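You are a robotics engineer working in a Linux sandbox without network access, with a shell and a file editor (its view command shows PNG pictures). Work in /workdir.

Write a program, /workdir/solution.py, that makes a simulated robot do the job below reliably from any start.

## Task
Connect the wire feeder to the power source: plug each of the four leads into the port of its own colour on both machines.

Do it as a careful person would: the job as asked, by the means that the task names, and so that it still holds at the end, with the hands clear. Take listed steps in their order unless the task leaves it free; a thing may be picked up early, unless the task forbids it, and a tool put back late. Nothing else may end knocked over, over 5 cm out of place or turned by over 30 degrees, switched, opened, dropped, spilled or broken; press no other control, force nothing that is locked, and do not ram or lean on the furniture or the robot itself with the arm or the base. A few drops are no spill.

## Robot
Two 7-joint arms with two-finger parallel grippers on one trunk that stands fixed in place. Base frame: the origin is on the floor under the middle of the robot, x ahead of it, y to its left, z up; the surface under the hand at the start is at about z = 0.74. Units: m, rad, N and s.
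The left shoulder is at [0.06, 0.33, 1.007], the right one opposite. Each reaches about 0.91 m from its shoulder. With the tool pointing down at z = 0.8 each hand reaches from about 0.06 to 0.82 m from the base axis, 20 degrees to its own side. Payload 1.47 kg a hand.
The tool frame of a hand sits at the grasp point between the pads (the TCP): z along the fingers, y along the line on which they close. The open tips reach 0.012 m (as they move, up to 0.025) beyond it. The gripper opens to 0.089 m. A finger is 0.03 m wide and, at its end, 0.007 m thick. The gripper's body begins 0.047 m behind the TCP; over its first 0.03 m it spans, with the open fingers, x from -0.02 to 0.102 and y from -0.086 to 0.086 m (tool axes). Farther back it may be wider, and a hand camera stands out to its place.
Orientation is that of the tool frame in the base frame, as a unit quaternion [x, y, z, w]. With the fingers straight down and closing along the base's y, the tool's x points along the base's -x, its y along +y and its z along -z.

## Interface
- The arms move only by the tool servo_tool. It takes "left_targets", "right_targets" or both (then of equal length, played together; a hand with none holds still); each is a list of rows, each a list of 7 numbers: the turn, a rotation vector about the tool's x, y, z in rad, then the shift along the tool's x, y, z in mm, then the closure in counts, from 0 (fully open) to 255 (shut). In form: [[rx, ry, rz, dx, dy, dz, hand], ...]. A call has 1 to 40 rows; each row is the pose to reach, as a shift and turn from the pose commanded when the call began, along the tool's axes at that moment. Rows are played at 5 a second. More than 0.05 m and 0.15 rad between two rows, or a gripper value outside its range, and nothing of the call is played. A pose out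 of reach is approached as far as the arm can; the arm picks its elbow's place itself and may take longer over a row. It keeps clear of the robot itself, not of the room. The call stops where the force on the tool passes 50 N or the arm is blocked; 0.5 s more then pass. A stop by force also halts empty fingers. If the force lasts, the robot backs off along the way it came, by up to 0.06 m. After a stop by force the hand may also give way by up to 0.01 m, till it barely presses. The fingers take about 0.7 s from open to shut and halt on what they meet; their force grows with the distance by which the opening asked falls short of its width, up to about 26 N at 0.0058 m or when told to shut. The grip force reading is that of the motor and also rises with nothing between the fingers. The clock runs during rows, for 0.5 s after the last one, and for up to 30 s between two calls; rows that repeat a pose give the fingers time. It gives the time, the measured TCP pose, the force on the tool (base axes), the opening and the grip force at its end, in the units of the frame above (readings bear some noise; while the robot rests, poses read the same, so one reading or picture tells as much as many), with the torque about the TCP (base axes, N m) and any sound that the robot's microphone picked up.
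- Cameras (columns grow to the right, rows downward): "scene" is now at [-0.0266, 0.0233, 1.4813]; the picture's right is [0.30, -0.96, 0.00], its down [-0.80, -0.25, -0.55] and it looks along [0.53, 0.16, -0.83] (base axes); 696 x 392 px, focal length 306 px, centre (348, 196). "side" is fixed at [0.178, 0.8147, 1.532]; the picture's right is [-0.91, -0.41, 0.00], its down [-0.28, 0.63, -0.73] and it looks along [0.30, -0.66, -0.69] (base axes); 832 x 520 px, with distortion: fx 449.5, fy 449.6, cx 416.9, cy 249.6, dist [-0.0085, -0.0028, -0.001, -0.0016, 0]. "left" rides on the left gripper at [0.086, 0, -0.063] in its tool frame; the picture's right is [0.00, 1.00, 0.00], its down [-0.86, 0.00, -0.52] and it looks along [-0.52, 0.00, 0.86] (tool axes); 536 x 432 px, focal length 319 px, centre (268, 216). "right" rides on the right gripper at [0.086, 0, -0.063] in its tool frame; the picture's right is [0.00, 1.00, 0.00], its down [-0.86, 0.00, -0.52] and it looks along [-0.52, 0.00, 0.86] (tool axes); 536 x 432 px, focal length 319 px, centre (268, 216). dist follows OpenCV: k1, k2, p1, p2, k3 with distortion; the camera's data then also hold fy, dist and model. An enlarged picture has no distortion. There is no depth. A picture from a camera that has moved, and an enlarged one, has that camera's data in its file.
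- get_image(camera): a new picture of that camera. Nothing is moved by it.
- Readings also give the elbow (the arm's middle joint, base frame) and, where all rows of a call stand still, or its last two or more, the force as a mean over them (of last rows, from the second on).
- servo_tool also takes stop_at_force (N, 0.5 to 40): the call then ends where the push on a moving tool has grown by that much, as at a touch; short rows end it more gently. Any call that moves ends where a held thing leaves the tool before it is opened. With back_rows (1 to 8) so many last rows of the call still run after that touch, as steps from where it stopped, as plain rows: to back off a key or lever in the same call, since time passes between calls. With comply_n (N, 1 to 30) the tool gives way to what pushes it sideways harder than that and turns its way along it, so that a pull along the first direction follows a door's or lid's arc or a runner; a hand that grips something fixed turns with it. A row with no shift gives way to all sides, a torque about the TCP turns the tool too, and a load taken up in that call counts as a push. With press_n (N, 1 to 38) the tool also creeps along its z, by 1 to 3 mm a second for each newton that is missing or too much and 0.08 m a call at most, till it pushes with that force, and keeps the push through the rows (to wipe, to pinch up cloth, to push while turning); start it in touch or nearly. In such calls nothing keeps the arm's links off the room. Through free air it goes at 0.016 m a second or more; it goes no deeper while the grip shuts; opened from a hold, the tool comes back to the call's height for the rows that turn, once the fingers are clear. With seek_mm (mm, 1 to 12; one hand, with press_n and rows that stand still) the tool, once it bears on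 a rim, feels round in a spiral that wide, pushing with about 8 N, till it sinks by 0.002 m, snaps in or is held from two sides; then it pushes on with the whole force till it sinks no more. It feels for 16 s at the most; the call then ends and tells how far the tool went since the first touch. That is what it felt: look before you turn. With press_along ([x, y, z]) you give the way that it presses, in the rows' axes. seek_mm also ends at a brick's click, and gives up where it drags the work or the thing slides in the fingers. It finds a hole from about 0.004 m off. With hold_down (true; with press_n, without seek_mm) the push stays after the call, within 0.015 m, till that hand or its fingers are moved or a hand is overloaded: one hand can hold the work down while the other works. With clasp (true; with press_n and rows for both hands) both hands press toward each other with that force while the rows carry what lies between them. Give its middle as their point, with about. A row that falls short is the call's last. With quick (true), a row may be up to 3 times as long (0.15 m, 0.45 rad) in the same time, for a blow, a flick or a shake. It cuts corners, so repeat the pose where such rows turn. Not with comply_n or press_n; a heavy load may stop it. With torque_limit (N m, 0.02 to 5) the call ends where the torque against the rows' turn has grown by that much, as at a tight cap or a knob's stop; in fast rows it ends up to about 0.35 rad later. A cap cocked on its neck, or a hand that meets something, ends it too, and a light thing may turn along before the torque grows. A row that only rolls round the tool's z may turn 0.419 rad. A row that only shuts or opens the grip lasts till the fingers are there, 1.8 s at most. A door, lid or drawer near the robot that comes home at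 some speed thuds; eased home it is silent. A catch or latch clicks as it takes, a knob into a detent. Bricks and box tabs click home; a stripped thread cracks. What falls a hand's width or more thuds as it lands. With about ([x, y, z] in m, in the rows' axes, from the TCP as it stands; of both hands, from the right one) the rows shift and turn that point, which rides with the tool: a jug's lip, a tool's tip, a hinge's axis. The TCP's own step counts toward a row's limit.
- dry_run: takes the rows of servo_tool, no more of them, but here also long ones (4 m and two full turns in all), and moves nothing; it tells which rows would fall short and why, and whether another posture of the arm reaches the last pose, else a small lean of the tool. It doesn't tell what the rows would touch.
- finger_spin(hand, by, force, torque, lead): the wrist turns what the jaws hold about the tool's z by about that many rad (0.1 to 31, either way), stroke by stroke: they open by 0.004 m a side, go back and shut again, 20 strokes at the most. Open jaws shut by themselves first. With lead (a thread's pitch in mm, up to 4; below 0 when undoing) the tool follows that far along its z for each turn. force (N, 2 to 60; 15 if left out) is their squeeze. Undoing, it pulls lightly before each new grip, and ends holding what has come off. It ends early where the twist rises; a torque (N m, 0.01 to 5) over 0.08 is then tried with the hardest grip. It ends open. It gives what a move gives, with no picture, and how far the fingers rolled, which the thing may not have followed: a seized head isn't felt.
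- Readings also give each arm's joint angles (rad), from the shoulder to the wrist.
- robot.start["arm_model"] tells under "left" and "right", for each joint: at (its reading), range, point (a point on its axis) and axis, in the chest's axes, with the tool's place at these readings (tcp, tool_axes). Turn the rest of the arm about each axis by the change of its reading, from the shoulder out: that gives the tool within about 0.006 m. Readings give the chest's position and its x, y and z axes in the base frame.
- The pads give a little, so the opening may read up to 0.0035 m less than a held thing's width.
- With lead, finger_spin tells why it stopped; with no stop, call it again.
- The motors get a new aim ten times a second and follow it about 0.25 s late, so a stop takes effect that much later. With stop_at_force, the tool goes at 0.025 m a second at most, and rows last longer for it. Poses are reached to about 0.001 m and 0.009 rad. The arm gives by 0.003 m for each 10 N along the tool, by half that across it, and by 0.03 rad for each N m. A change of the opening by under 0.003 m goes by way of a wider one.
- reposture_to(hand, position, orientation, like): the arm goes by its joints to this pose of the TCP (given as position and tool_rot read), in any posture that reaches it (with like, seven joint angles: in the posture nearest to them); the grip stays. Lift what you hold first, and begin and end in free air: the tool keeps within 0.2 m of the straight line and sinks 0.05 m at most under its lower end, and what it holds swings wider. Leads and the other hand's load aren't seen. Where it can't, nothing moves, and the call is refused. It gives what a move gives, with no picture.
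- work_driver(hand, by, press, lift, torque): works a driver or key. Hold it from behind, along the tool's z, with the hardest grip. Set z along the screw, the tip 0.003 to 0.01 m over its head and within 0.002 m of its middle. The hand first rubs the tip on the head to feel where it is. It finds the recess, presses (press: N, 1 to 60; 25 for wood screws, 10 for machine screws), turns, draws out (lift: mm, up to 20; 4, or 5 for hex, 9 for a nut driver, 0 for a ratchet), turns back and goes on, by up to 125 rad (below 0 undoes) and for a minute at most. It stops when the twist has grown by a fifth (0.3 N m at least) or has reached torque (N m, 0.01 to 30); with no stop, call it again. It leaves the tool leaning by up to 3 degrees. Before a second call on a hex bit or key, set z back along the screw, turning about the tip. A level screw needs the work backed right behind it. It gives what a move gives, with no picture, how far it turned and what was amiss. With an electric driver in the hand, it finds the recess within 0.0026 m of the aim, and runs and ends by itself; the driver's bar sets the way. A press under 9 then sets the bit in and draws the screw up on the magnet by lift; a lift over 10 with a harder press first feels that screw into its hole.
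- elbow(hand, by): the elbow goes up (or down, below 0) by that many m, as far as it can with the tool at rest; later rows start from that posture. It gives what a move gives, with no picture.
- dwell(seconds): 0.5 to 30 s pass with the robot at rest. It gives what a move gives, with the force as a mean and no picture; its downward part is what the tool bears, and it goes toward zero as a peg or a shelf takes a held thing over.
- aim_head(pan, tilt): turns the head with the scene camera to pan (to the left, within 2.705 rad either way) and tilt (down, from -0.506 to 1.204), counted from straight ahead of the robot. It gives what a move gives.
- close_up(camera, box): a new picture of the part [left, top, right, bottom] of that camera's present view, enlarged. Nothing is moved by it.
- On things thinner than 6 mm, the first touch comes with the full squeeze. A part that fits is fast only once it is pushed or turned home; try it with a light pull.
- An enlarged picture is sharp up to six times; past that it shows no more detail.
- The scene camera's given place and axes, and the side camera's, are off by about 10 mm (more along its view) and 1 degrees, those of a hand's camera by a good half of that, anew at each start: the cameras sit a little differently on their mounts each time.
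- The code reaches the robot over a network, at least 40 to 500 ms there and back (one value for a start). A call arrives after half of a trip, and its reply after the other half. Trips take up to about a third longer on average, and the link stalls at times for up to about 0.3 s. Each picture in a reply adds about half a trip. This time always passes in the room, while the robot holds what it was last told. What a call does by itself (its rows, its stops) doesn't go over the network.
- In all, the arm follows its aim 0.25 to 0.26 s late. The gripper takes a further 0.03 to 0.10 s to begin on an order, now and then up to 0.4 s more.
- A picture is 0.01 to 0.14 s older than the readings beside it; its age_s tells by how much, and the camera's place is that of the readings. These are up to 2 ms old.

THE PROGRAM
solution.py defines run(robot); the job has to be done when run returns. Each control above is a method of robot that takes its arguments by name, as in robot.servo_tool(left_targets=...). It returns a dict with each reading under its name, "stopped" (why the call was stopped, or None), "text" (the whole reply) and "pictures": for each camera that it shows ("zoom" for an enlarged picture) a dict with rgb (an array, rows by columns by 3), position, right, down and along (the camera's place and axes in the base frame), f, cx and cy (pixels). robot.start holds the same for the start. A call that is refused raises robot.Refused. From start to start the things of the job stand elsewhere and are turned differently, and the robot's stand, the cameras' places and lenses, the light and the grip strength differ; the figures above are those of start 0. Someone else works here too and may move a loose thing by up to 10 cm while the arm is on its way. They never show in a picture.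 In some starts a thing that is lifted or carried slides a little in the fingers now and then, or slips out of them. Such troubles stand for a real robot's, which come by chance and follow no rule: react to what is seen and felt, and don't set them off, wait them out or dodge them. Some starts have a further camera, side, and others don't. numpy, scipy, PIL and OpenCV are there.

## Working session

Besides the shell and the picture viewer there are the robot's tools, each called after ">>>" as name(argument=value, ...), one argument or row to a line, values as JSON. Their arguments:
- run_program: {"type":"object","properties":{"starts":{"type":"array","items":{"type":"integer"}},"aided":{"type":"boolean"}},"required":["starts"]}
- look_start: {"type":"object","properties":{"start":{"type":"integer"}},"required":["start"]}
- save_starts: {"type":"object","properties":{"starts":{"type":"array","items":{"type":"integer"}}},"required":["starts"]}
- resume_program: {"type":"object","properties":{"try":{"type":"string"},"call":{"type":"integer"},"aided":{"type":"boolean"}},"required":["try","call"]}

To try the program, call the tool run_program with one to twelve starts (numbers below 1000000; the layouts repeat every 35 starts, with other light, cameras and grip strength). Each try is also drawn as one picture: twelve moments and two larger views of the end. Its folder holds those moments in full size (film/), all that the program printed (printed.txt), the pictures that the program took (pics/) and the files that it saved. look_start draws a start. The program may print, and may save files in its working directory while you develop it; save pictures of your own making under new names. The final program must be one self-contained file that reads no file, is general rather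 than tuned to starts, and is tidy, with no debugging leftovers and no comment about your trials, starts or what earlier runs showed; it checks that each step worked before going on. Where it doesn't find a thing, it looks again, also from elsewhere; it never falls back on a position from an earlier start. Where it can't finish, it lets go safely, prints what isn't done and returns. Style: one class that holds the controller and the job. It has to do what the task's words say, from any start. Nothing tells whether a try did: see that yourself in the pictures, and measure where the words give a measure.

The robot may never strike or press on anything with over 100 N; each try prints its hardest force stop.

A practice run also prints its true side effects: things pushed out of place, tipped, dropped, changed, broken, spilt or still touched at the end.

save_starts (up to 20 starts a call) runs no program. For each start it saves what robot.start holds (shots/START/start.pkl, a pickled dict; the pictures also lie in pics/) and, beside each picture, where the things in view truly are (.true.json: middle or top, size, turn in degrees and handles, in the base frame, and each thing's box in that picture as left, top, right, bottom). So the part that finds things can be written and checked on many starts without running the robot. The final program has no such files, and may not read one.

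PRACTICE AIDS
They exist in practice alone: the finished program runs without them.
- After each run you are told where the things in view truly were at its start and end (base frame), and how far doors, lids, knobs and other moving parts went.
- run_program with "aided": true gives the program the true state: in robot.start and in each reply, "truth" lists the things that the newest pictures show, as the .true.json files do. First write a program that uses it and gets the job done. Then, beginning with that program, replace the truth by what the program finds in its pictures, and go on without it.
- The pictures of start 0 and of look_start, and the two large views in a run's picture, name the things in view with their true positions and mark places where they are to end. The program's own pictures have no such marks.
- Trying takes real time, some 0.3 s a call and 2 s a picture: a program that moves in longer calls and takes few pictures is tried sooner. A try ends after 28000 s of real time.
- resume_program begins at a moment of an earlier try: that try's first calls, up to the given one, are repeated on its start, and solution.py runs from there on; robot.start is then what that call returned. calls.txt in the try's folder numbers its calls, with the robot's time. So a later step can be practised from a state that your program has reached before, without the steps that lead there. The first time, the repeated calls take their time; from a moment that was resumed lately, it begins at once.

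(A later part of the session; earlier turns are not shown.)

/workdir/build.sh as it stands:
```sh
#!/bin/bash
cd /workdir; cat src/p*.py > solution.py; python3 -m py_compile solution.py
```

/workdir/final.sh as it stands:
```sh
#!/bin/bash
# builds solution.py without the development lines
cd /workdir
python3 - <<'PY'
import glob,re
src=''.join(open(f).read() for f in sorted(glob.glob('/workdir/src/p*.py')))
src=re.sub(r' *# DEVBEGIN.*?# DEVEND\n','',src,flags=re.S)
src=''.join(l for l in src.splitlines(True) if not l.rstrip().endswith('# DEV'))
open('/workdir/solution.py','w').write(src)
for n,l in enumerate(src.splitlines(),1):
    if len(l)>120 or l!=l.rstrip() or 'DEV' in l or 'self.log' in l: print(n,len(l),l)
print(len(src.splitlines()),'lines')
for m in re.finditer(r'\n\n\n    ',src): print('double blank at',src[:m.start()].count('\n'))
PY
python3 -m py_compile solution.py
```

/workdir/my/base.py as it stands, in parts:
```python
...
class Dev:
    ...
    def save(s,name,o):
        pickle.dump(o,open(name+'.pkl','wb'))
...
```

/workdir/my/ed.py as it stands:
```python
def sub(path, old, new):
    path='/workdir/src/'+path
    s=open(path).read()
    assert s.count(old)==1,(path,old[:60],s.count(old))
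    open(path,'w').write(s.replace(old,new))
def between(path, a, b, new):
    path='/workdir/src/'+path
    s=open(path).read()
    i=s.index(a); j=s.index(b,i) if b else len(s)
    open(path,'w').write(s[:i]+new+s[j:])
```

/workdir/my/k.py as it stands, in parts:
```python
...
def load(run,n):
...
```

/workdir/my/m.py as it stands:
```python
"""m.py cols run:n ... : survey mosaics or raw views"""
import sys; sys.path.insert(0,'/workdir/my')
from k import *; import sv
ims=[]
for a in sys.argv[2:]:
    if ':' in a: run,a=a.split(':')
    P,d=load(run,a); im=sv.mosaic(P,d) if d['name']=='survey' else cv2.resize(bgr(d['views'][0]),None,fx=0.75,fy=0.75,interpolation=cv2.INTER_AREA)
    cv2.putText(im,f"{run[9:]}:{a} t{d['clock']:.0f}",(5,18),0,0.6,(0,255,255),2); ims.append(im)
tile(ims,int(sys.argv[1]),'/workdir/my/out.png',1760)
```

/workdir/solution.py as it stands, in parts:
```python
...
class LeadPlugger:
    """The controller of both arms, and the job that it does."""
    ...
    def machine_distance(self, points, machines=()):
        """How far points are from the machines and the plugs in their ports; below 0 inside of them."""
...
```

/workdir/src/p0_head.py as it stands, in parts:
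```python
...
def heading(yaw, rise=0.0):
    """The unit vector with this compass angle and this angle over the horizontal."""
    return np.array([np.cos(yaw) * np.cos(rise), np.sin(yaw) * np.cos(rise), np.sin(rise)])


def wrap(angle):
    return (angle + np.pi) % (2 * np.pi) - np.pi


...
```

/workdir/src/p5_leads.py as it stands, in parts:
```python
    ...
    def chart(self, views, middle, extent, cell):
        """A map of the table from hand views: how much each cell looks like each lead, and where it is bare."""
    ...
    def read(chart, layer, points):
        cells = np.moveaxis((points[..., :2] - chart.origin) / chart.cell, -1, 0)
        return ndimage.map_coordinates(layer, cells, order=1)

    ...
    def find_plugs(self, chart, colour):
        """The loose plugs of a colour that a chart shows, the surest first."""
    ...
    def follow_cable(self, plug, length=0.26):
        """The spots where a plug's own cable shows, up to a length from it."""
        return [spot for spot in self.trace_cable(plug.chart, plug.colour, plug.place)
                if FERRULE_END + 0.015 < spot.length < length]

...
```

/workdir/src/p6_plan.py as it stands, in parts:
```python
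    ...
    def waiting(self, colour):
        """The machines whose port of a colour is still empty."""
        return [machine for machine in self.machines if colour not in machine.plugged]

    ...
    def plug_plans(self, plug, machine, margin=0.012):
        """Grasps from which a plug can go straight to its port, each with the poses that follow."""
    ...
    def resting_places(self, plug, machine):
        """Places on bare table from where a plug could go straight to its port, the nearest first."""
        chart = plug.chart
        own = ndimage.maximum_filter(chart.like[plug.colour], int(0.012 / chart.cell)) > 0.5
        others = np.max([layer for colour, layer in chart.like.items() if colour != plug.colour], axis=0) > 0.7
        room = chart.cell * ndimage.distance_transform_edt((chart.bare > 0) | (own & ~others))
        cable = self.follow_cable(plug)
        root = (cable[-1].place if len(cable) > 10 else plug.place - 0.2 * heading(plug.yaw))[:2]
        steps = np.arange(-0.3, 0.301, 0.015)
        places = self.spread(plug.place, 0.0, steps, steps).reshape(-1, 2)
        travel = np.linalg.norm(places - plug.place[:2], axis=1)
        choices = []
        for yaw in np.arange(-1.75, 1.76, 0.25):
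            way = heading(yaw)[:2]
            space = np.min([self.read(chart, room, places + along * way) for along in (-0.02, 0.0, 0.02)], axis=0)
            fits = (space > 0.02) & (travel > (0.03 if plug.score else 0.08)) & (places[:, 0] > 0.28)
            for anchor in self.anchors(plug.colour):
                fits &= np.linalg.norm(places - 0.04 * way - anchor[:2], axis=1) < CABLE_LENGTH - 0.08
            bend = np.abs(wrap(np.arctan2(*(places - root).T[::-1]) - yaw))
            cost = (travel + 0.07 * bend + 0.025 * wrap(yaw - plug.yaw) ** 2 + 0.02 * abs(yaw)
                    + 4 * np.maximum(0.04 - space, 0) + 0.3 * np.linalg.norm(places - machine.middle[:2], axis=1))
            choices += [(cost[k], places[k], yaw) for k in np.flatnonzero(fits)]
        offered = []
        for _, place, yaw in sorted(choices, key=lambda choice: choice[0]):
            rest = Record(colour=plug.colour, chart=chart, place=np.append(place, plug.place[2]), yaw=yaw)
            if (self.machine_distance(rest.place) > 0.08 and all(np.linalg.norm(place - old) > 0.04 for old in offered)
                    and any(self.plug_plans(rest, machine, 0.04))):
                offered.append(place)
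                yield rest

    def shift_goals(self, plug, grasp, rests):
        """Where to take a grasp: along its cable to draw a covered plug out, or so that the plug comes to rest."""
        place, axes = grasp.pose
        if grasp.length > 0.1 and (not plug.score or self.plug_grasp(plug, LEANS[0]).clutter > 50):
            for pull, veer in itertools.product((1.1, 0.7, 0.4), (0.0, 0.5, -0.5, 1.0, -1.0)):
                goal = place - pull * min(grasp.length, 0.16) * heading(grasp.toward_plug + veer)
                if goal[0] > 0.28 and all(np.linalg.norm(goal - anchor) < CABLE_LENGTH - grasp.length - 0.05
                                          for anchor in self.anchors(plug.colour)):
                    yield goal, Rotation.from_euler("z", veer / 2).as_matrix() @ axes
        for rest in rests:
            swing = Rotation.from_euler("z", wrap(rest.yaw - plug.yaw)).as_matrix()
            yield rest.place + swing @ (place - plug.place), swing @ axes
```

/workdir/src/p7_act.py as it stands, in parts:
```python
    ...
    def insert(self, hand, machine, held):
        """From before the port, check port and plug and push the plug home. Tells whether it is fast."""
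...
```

View /workdir/runs/025_start51/film.png

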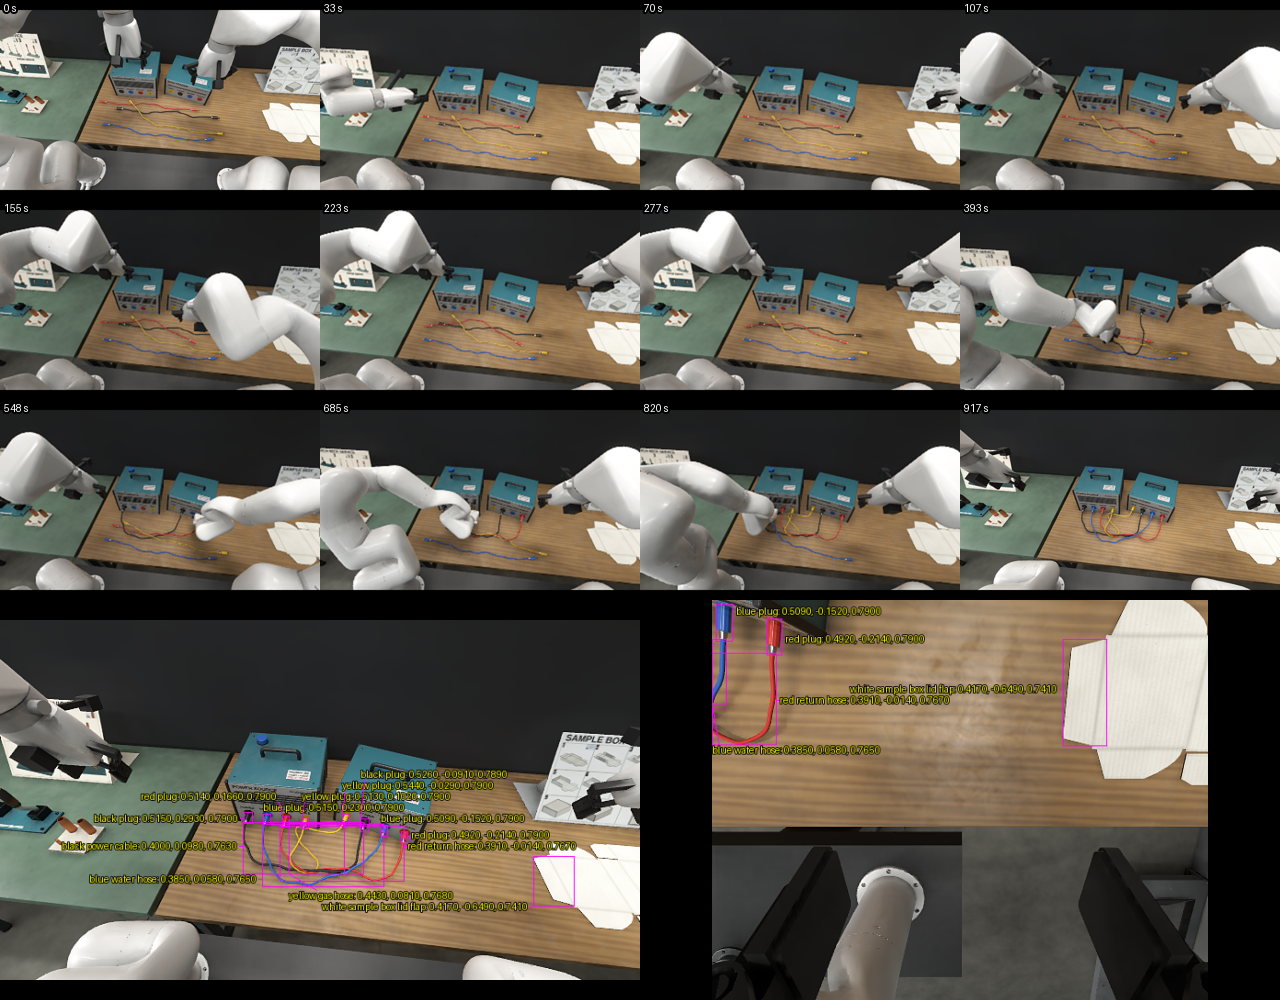

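```bash
cd /workdir && ./build.sh; python3 my/ev.py 025_start51 | cut -c1-260; python3 my/ev.py 025_start57 | cut -c1-260; grep "errands\|plans\|rests" runs/025_start51/log.txt | head -24 | cut -c1-200; grep -c dry runs/025_start5[17]/log.txt; python3 my/m.py 3 025_start51:1 3 5 7 9 11
```

```text
025_start51
   [73.2] k1 LAY right red [0.450,-0.188] -91 spot [0.451,-0.138] by [-0.082,0.044] L 0.050 ahead 0.0 lean 0.0 clutter 0 => not in
   [108.9] k3 LAY left red [0.464,0.419] 87 spot [0.464,0.419] by [-0.045,-0.015] L 0.0 ahead 0.0 lean 0.0 clutter 0 => not in
   GUESS [168.8] k8 LAY left red [0.420,0.408] 94 spot [0.420,0.408] by [0.0,-0.045] L 0.0 ahead -0.0 lean 0.0 clutter 0 => not in
   [223.3] k12 LAY right red [0.338,-0.190] -122 spot [0.338,-0.190] by [0.015,-0.03] L 0.0 ahead -0.0 lean 0.0 clutter 0 => not in
   [342.0] k20 LAY left black [0.436,0.4] 83 spot [0.395,0.229] by [-0.010,-0.175] L 0.186 ahead 0.0 lean 0.0 clutter 32 NO GRIP(k21) => not in
   [366.8] k22 LAY left black [0.438,0.398] 78 spot [0.387,0.250] by [-0.069,-0.161] L 0.177 ahead 0.0 lean 0.0 clutter 0 => not in
   [406.3] k24 deliver left black hover(k25 cl64 mv0.003) => IN
   [463.7] k28 LAY right red [0.341,-0.128] -96 spot [0.341,-0.128] by [0.048,-0.000] L 0.0 ahead 0.02 lean 0.0 clutter 64 => not in
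   [497.1] k30 deliver right red SEEK at 0.0017(k33) => IN
   [610.8] k38 LAY left yellow [0.427,0.258] 70 spot [0.414,0.222] by [-0.029,0.059] L 0.041 ahead 0.0 lean 0.0 clutter 0 => not in
   pushes [18, 18, 22, 18, 18, 18, 18, 18] ports 8 gap -0.8 0.8 clear 0.5 col 0.79 []
025_start57
   [69.9] k1 LAY left black [0.533,0.361] 90 spot [0.522,0.225] by [-0.114,0.076] L 0.145 ahead 0.0 lean 0.3 clutter 0 => not in
   [122.2] k5 LAY left red [0.511,-0.126] -72 spot [0.472,0.014] by [-0.008,0.166] L 0.151 ahead 0.0 lean 0.0 clutter 0 => not in
   GUESS [188.0] k10 LAY left red [0.508,0.044] -75 spot [0.464,0.175] by [-0.027,0.153] L 0.141 ahead 0.0 lean 0.0 clutter 0 => not in
   GUESS [248.2] k15 LAY left black [0.491,0.172] -70 spot [0.491,0.172] by [-0.032,-0.030] L 0.0 ahead -0.011 lean 0.0 clutter 0 => not in
   [601.6] k42 LAY left yellow [0.406,0.363] 93 spot [0.406,0.363] by [0.001,0.045] L 0.0 ahead -0.011 lean 0.0 clutter 0 => not in
   pushes [18, 18, 14, 18, 18, 22, 18, 18] ports 8 gap -0.8 0.7 clear 0.51 col 0.89 []
[73.2] errands red(0.451,-0.189,-91,0.93) red(0.465,0.411,89,0.93) black(0.402,-0.311,-93,0.86) black(0.420,0.287,89,0.78) yellow(0.477,0.224,47,0.92) yellow(0.300,-0.322,-90,0.92) blue(0.308,0.342,87
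[73.2] plans 0 clutter 0
[73.2] rests 4 grasps 12
[108.9] errands red(0.465,0.420,87,0.92) red(0.350,-0.154,-113,0.93) black(0.402,-0.311,-92,0.87) black(0.420,0.287,89,0.78) yellow(0.477,0.224,46,0.92) yellow(0.301,-0.322,-88,0.90) blue(0.308,0.342,
[108.9] plans 0 clutter 0
[108.9] rests 4 grasps 12
[168.8] errands red(0.420,0.409,94,0.93) red(0.349,-0.158,-114,0.92) black(0.402,-0.312,-91,0.90) black(0.410,0.323,98,0.00) yellow(0.475,0.228,49,0.93) yellow(0.301,-0.322,-90,0.94) blue(0.307,0.343,
[168.8] plans 0 clutter 0
[168.8] rests 4 grasps 12
[223.3] errands red(0.338,-0.190,-122,0.93) red(0.395,0.364,104,0.92) black(0.401,-0.312,-92,0.89) black(0.420,0.288,91,0.65) yellow(0.483,0.225,48,0.93) yellow(0.300,-0.323,-89,0.92) blue(0.308,0.343
[223.3] plans 0 clutter 0
[223.3] rests 4 grasps 12
[277.0] errands black(0.402,-0.312,-92,0.90) black(0.420,0.288,90,0.70) red(0.393,0.363,105,0.92) red(0.351,-0.220,-102,0.94) yellow(0.480,0.223,44,0.93) yellow(0.300,-0.323,-89,0.92) blue(0.308,0.343
[277.0] plans 3 clutter 0
[342.0] errands black(0.437,0.400,83,0.73) red(0.369,-0.129,-86,0.93) red(0.421,0.457,97,0.56) yellow(0.436,0.256,63,0.93) yellow(0.301,-0.323,-90,0.92) blue(0.308,0.342,87,0.84) blue(0.263,-0.256,-82
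[342.0] plans 0 clutter 100
[342.0] rests 4 grasps 12
[366.8] errands black(0.438,0.399,78,0.83) red(0.369,-0.129,-88,0.91) red(0.421,0.462,89,0.61) yellow(0.433,0.258,68,0.93) yellow(0.300,-0.322,-88,0.92) blue(0.308,0.342,87,0.83) blue(0.263,-0.256,-82
[366.8] plans 0 clutter 144
[366.8] rests 4 grasps 12
[406.3] errands black(0.312,0.251,61,0.70) red(0.341,-0.128,-94,0.94) red(0.422,0.461,84,0.65) yellow(0.424,0.259,75,0.93) yellow(0.296,-0.323,-90,0.92) blue(0.308,0.342,86,0.82) blue(0.263,-0.256,-82
[406.3] plans 1 clutter 53
[463.7] errands red(0.342,-0.129,-96,0.94) red(0.423,0.462,84,0.61) yellow(0.428,0.260,72,0.93) yellow(0.300,-0.322,-88,0.91) blue(0.308,0.342,86,0.83) blue(0.263,-0.256,-82,0.87)
[463.7] plans 0 clutter 142
runs/025_start51/log.txt:0
runs/025_start57/log.txt:6
```

View /workdir/my/out.png

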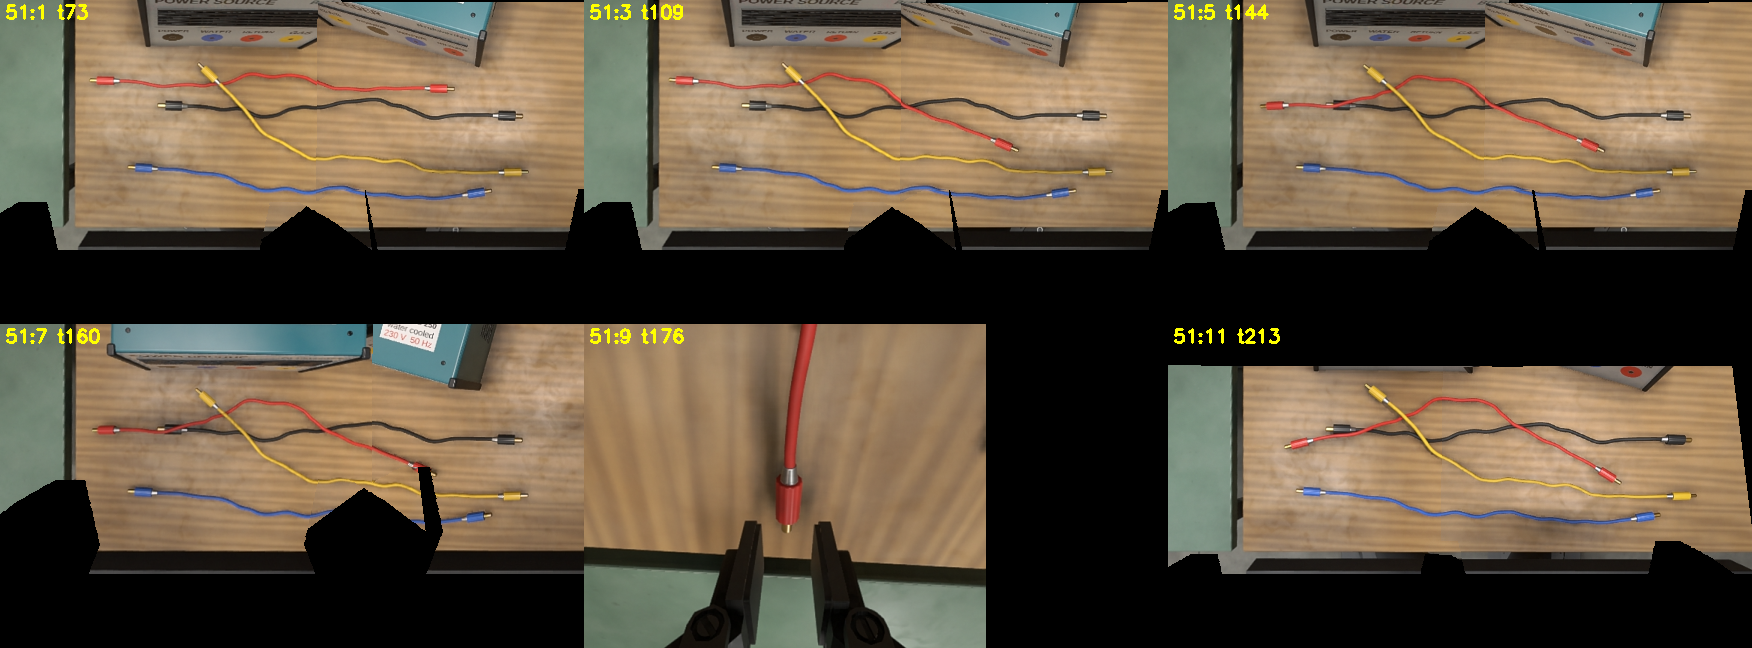

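```bash
cd /workdir && cat > my/ly.py <<'E'
import sys,re; sys.path.insert(0,'/workdir/my')
from k import *; import itertools
rows=[]
for r in sorted(sum((glob.glob(f'/workdir/runs/{p}_*') for p in sys.argv[1:]),[])):
    run=r.split('/')[-1]; L=open(r+'/log.txt').read().splitlines(); ks=None
    for i,l in enumerate(L):
        if 'kept' in l and 'survey' in l: ks=l.split()[2]
        if 'lay out' not in l: continue
        nxt=next((j for j in range(i,len(L)) if 'errands' in L[j]),None)
        if nxt is None or any(w in x for x in L[i:nxt] for w in ('NO GRIP','held thing','lead not')): continue
        c=l.split()[4]; n=list(map(float,re.findall(r'-?\d+\.?\d*(?:e-\d+)?',l.split('lay out')[1])))
        P,d=load(run,ks); ch=P.chart(d['views'],P.middle-(0.15,0,0),np.array([0.4,0.72]),0.00125)
        ps=[p for p in P.find_plugs(ch,c) if np.linalg.norm(p.place[:2]-n[:2])<0.005]
        if not ps: continue
        p=ps[0]; spot=np.array(n[3:5]); by=np.array(n[5:7])
        best=None
        for m in P.waiting(c):
            for rest in itertools.islice(P.resting_places(p,m),4):
                a=S.wrap(rest.yaw-p.yaw); R=np.array([[np.cos(a),-np.sin(a)],[np.sin(a),np.cos(a)]])
                e=np.linalg.norm(rest.place[:2]+R@(spot-p.place[:2])-spot-by)
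                if best is None or e<best[0]: best=(e,rest)
        if best is None or best[0]>0.012: continue
        rest=best[1]
        es=[list(map(float,x.split(','))) for x in re.findall(c+r'\(([^)]*)\)',L[nxt])]
        e=min(es,key=lambda e:np.linalg.norm(e[:2]-rest.place[:2]))
        cable=P.follow_cable(p); root=(cable[-1].place if len(cable)>10 else p.place-0.2*S.heading(p.yaw))[:2]
        rd=np.degrees(np.arctan2(*(rest.place[:2]-root)[::-1]))
        rows.append((n[7],n[2],np.degrees(rest.yaw),rd,e[2],*(1000*(e[:2]-rest.place[:2]))))
        print(run[:3]+run[9:],c[:3],'L%.2f was %d plan %d root %d got %d d %d %d'%rows[-1],L[nxt+1].split(None,1)[1][:8],flush=True)
A=np.array(rows); np.save('/workdir/my/ly.npy',A)
for name,s in (('barrel',A[:,0]==0),('cable',A[:,0]>0)):
    B=A[s]; X=np.column_stack([B[:,1]-B[:,2],B[:,3]-B[:,2]]); y=B[:,4]-B[:,2]
    k=np.linalg.lstsq(X,y,rcond=None)[0]; print(name,len(B),k,np.sqrt(np.mean(y**2)),np.std(y-X@k))
E
timeout 570 python3 my/ly.py 024 025
```

```text
02438 red L0.00 was -93 plan -71 root -101 got -80 d -2 -3 plans 1 
02438 red L0.09 was 88 plan 85 root 98 got 90 d -9 1 plans 3 
02439 red L0.00 was 80 plan 57 root 94 got 76 d 1 11 plans 3 
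02439 bla L0.00 was 68 plan 57 root 76 got 67 d -10 8 plans 3 
02439 bla L0.06 was -85 plan -57 root -66 got -57 d 0 1 plans 3 
02440 bla L0.18 was -79 plan -57 root -94 got -47 d 5 6 plans 3 
02440 red L0.00 was 80 plan 85 root 80 got 63 d -1 14 plans 3 
02441 red L0.00 was 95 plan 71 root 98 got 85 d -14 6 plans 3 
02441 bla L0.00 was -80 plan -57 root -91 got -65 d -3 -5 plans 3 
02441 bla L0.00 was -71 plan -71 root -65 got -61 d -2 1 plans 3 
02442 red L0.00 was 86 plan 57 root 99 got 85 d -15 19 plans 0 
02442 red L0.00 was -91 plan -71 root -88 got -74 d -6 0 plans 3 
02442 red L0.00 was 87 plan 71 root 86 got 70 d -12 0 plans 3 
02442 bla L0.00 was -78 plan -71 root -68 got -60 d -3 0 plans 3 
02442 yel L0.00 was 88 plan 85 root 87 got 86 d 0 0 plans 3 
02443 red L0.00 was 90 plan 85 root 97 got 86 d -2 0 plans 3 
02443 red L0.00 was -85 plan -57 root -89 got -66 d -3 -4 plans 3 
02445 red L0.04 was 86 plan 85 root 99 got 88 d 0 1 plans 3 
02445 red L0.00 was -95 plan -85 root -100 got -92 d 2 -4 plans 3 
02446 red L0.00 was -89 plan -71 root -101 got -82 d 0 -6 plans 0 
02446 red L0.13 was 87 plan 71 root 94 got 75 d -6 5 plans 3 
02446 yel L0.00 was -96 plan -71 root -95 got -72 d 1 -2 plans 3 
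02447 red L0.00 was -80 plan -57 root -94 got -69 d -16 -6 plans 0 
02447 red L0.00 was 100 plan 71 root 96 got 89 d -21 4 plans 3 
02539 red L0.00 was 80 plan 57 root 94 got 74 d 1 11 plans 3 
02539 bla L0.00 was 69 plan 57 root 77 got 67 d -11 10 plans 3 
02539 bla L0.06 was -84 plan -57 root -66 got -58 d 1 2 plans 3 
02540 bla L0.19 was -79 plan -57 root -94 got -47 d 11 7 plans 3 
02540 red L0.04 was 80 plan 71 root 79 got 66 d -15 -3 plans 3 
02540 bla L0.05 was -51 plan -57 root -73 got -59 d 0 -3 plans 3 
02551 red L0.05 was -91 plan -100 root -118 got -113 d -10 -10 plans 0 
02551 red L0.00 was 87 plan 85 root 102 got 94 d 0 4 plans 0 
02551 red L0.00 was -96 plan -85 root -90 got -81 d -1 0 plans 3 
02551 yel L0.04 was 70 plan 71 root 77 got 89 d -7 3 plans 3 
02552 red L0.06 was -96 plan -71 root -78 got -65 d 2 -3 plans 3 
02553 red L0.00 was -81 plan -28 root -92 got -60 d -2 -24 plans 0 
02553 red L0.04 was 85 plan 57 root 86 got 73 d -15 11 plans 3 
02553 red L0.00 was -74 plan -85 root -101 got -94 d 0 -27 plans 3 
02553 bla L0.05 was 79 plan 85 root 96 got 97 d -5 1 plans 3 
02554 red L0.00 was -90 plan -85 root -109 got -90 d 0 0 plans 0 
02554 red L0.11 was 85 plan 71 root 96 got 80 d -13 9 plans 3 
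02555 bla L0.12 was 90 plan 71 root 101 got 76 d -3 7 plans 3 
02557 bla L0.15 was 90 plan 85 root 107 got 76 d 16 1 plans 0 
02557 yel L0.00 was 93 plan 85 root 86 got 85 d -2 1 plans 3 
02558 red L0.00 was -88 plan -85 root -97 got -87 d 0 0 plans 3 
02558 blu L0.00 was -71 plan -57 root -75 got -63 d -3 0 plans 3 
02563 red L0.14 was 91 plan 85 root 110 got 88 d -6 0 plans 3 
02563 yel L0.04 was 85 plan 57 root 69 got 66 d -6 8 plans 3 
02567 red L0.00 was 90 plan 71 root 107 got 80 d -20 0 plans 3 
02567 yel L0.00 was -81 plan -42 root -84 got -59 d 0 -7 plans 3 
02567 yel L0.00 was -86 plan -57 root -83 got -61 d 1 -1 plans 3 
02567 bla L0.00 was -92 plan -71 root -85 got -76 d 1 0 plans 3 
barrel 33 [-0.08366169  0.45487004] 12.16491166906271 5.989720797174197
cable 19 [-0.09387128  0.11777331] 8.658252908679813 7.749941484465151
```

```bash
cd /workdir && cp solution.py my/solution_025.py && python3 - <<'E'
import sys; sys.path.insert(0,'my')
from ed import *
sub('p6_plan.py','''        """Places on bare table from where a plug could go straight to its port, the nearest first."""
''','''        """Places on bare table from where a plug could go straight to its port, the nearest first.

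        A plug that is put down with a bend in its cable is taken to spring back by half of that bend.
        """
''')
sub('p6_plan.py','''            bend = np.abs(wrap(np.arctan2(*(places - root).T[::-1]) - yaw))
            cost = (travel + 0.07 * bend +''','''            bend = wrap(np.arctan2(*(places - root).T[::-1]) - yaw)
            cost = (travel + 0.07 * np.abs(bend) +''')
between('p6_plan.py','''            choices += [(cost[k], places[k], yaw) for''','''
    def shift_goals''','''            choices += [(cost[k], np.append(places[k], plug.place[2]), yaw, bend[k]) for k in np.flatnonzero(fits)]
        offered = []
        for _, place, yaw, bend in sorted(choices, key=lambda choice: choice[0]):
            sprung = Record(colour=plug.colour, chart=chart, place=place, yaw=yaw + bend / 2)
            if (self.machine_distance(place) > 0.08 and all(np.linalg.norm(place - old) > 0.04 for old in offered)
                    and any(self.plug_plans(sprung, machine, 0.04))):
                offered.append(place)
                yield Record(place=place, yaw=yaw)
''')
E
./final.sh; ./build.sh; cat > my/ly2.py <<'E'
import sys,re,time; sys.path.insert(0,'/workdir/my')
from k import *; import itertools, solution_025 as O
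for r in sorted(sum((glob.glob(f'/workdir/runs/{p}*') for p in sys.argv[1:]),[])):
    run=r.split('/')[-1]; L=open(r+'/log.txt').read().splitlines(); ks=None
    for i,l in enumerate(L):
        if 'kept' in l and 'survey' in l: ks=l.split()[2]
        if 'lay out' not in l: continue
        c=l.split()[4]; n=list(map(float,re.findall(r'-?\d+\.?\d*(?:e-\d+)?',l.split('lay out')[1])))
        P,d=load(run,ks); ch=P.chart(d['views'],P.middle-(0.15,0,0),np.array([0.4,0.72]),0.00125)
        ps=[p for p in P.find_plugs(ch,c) if np.linalg.norm(p.place[:2]-n[:2])<0.005]
        if not ps: continue
        p=ps[0]; m=min(P.waiting(c),key=lambda m:np.linalg.norm(m.middle-p.place)); out=[]
        for M in (O,S):
            t=time.time(); R=list(itertools.islice(M.LeadPlugger.resting_places(P,p,m),4))
            out.append((len(R),*((1000*(R[0].place-p.place)[:2]).round().astype(int).tolist()+[round(np.degrees(R[0].yaw))] if R else []),round(time.time()-t,1)))
        if out[0][:-1]!=out[1][:-1]: print(run[:3]+run[9:],c[:3],p.place[:2].round(2),int(n[2]),*out,flush=True)
E
timeout 570 python3 my/ly2.py 025
```

```text
1410 lines
02539 red [0.56 0.47] 80 (4, -45, -15, 57, 0.2) (4, -60, -15, 43, 0.5)
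02539 bla [0.51 0.28] 69 (4, -30, -30, 57, 0.2) (4, -30, 45, 57, 0.2)
02540 bla [ 0.58 -0.27] -79 (4, -45, 0, -57, 0.3) (4, -60, 15, -57, 0.6)
02540 bla [ 0.55 -0.27] -51 (4, -45, -15, -57, 0.2) (4, -45, -15, -43, 0.3)
02551 red [ 0.45 -0.19] -91 (4, -90, 45, -100, 0.1) (4, -90, -30, -86, 0.3)
02551 red [0.46 0.42] 87 (4, -45, -15, 86, 0.2) (4, -60, -15, 72, 0.3)
02551 red [0.42 0.41] 94 (4, -45, -15, 86, 0.2) (4, -45, -30, 72, 0.3)
02551 red [ 0.34 -0.19] -122 (4, 15, -45, -100, 0.1) (4, 15, -60, -100, 0.2)
02551 bla [0.44 0.4 ] 78 (4, 30, 0, 43, 0.2) (4, -75, -15, 86, 0.2)
02553 red [ 0.51 -0.28] -81 (4, -30, -15, -29, 0.5) (4, -75, -75, -57, 1.1)
02553 red [0.44 0.26] 85 (4, -15, -30, 57, 0.2) (4, -30, -15, 72, 0.2)
02554 red [ 0.46 -0.27] -90 (4, -90, -45, -86, 0.3) (4, -90, -60, -86, 0.5)
02554 red [0.46 0.28] 85 (4, -60, 90, 72, 0.2) (4, -75, 90, 72, 0.4)
02555 bla [0.56 0.4 ] 90 (4, -30, -60, 72, 0.2) (4, -30, -60, 57, 0.2)
02557 red [ 0.51 -0.12] -72 (4, -60, 0, -86, 0.1) (4, -60, -30, -72, 0.1)
02563 red [0.63 0.39] 91 (4, -15, -165, 86, 0.1) (4, -135, 0, 100, 0.2)
02563 yel [0.58 0.32] 85 (4, 15, -45, 57, 0.1) (4, 0, -60, 72, 0.2)
02567 red [0.52 0.47] 90 (4, -60, -15, 72, 0.3) (4, -60, -15, 43, 0.5)
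02567 yel [ 0.53 -0.19] -81 (4, -15, -45, -43, 0.5) (4, -15, 180, -72, 0.9)
02567 yel [ 0.51 -0.25] -86 (4, 15, -30, -57, 0.4) (4, 0, -45, -57, 0.8)
02567 bla [ 0.47 -0.16] -92 (4, -15, 30, -72, 0.1) (4, -15, 60, -86, 0.1)
```

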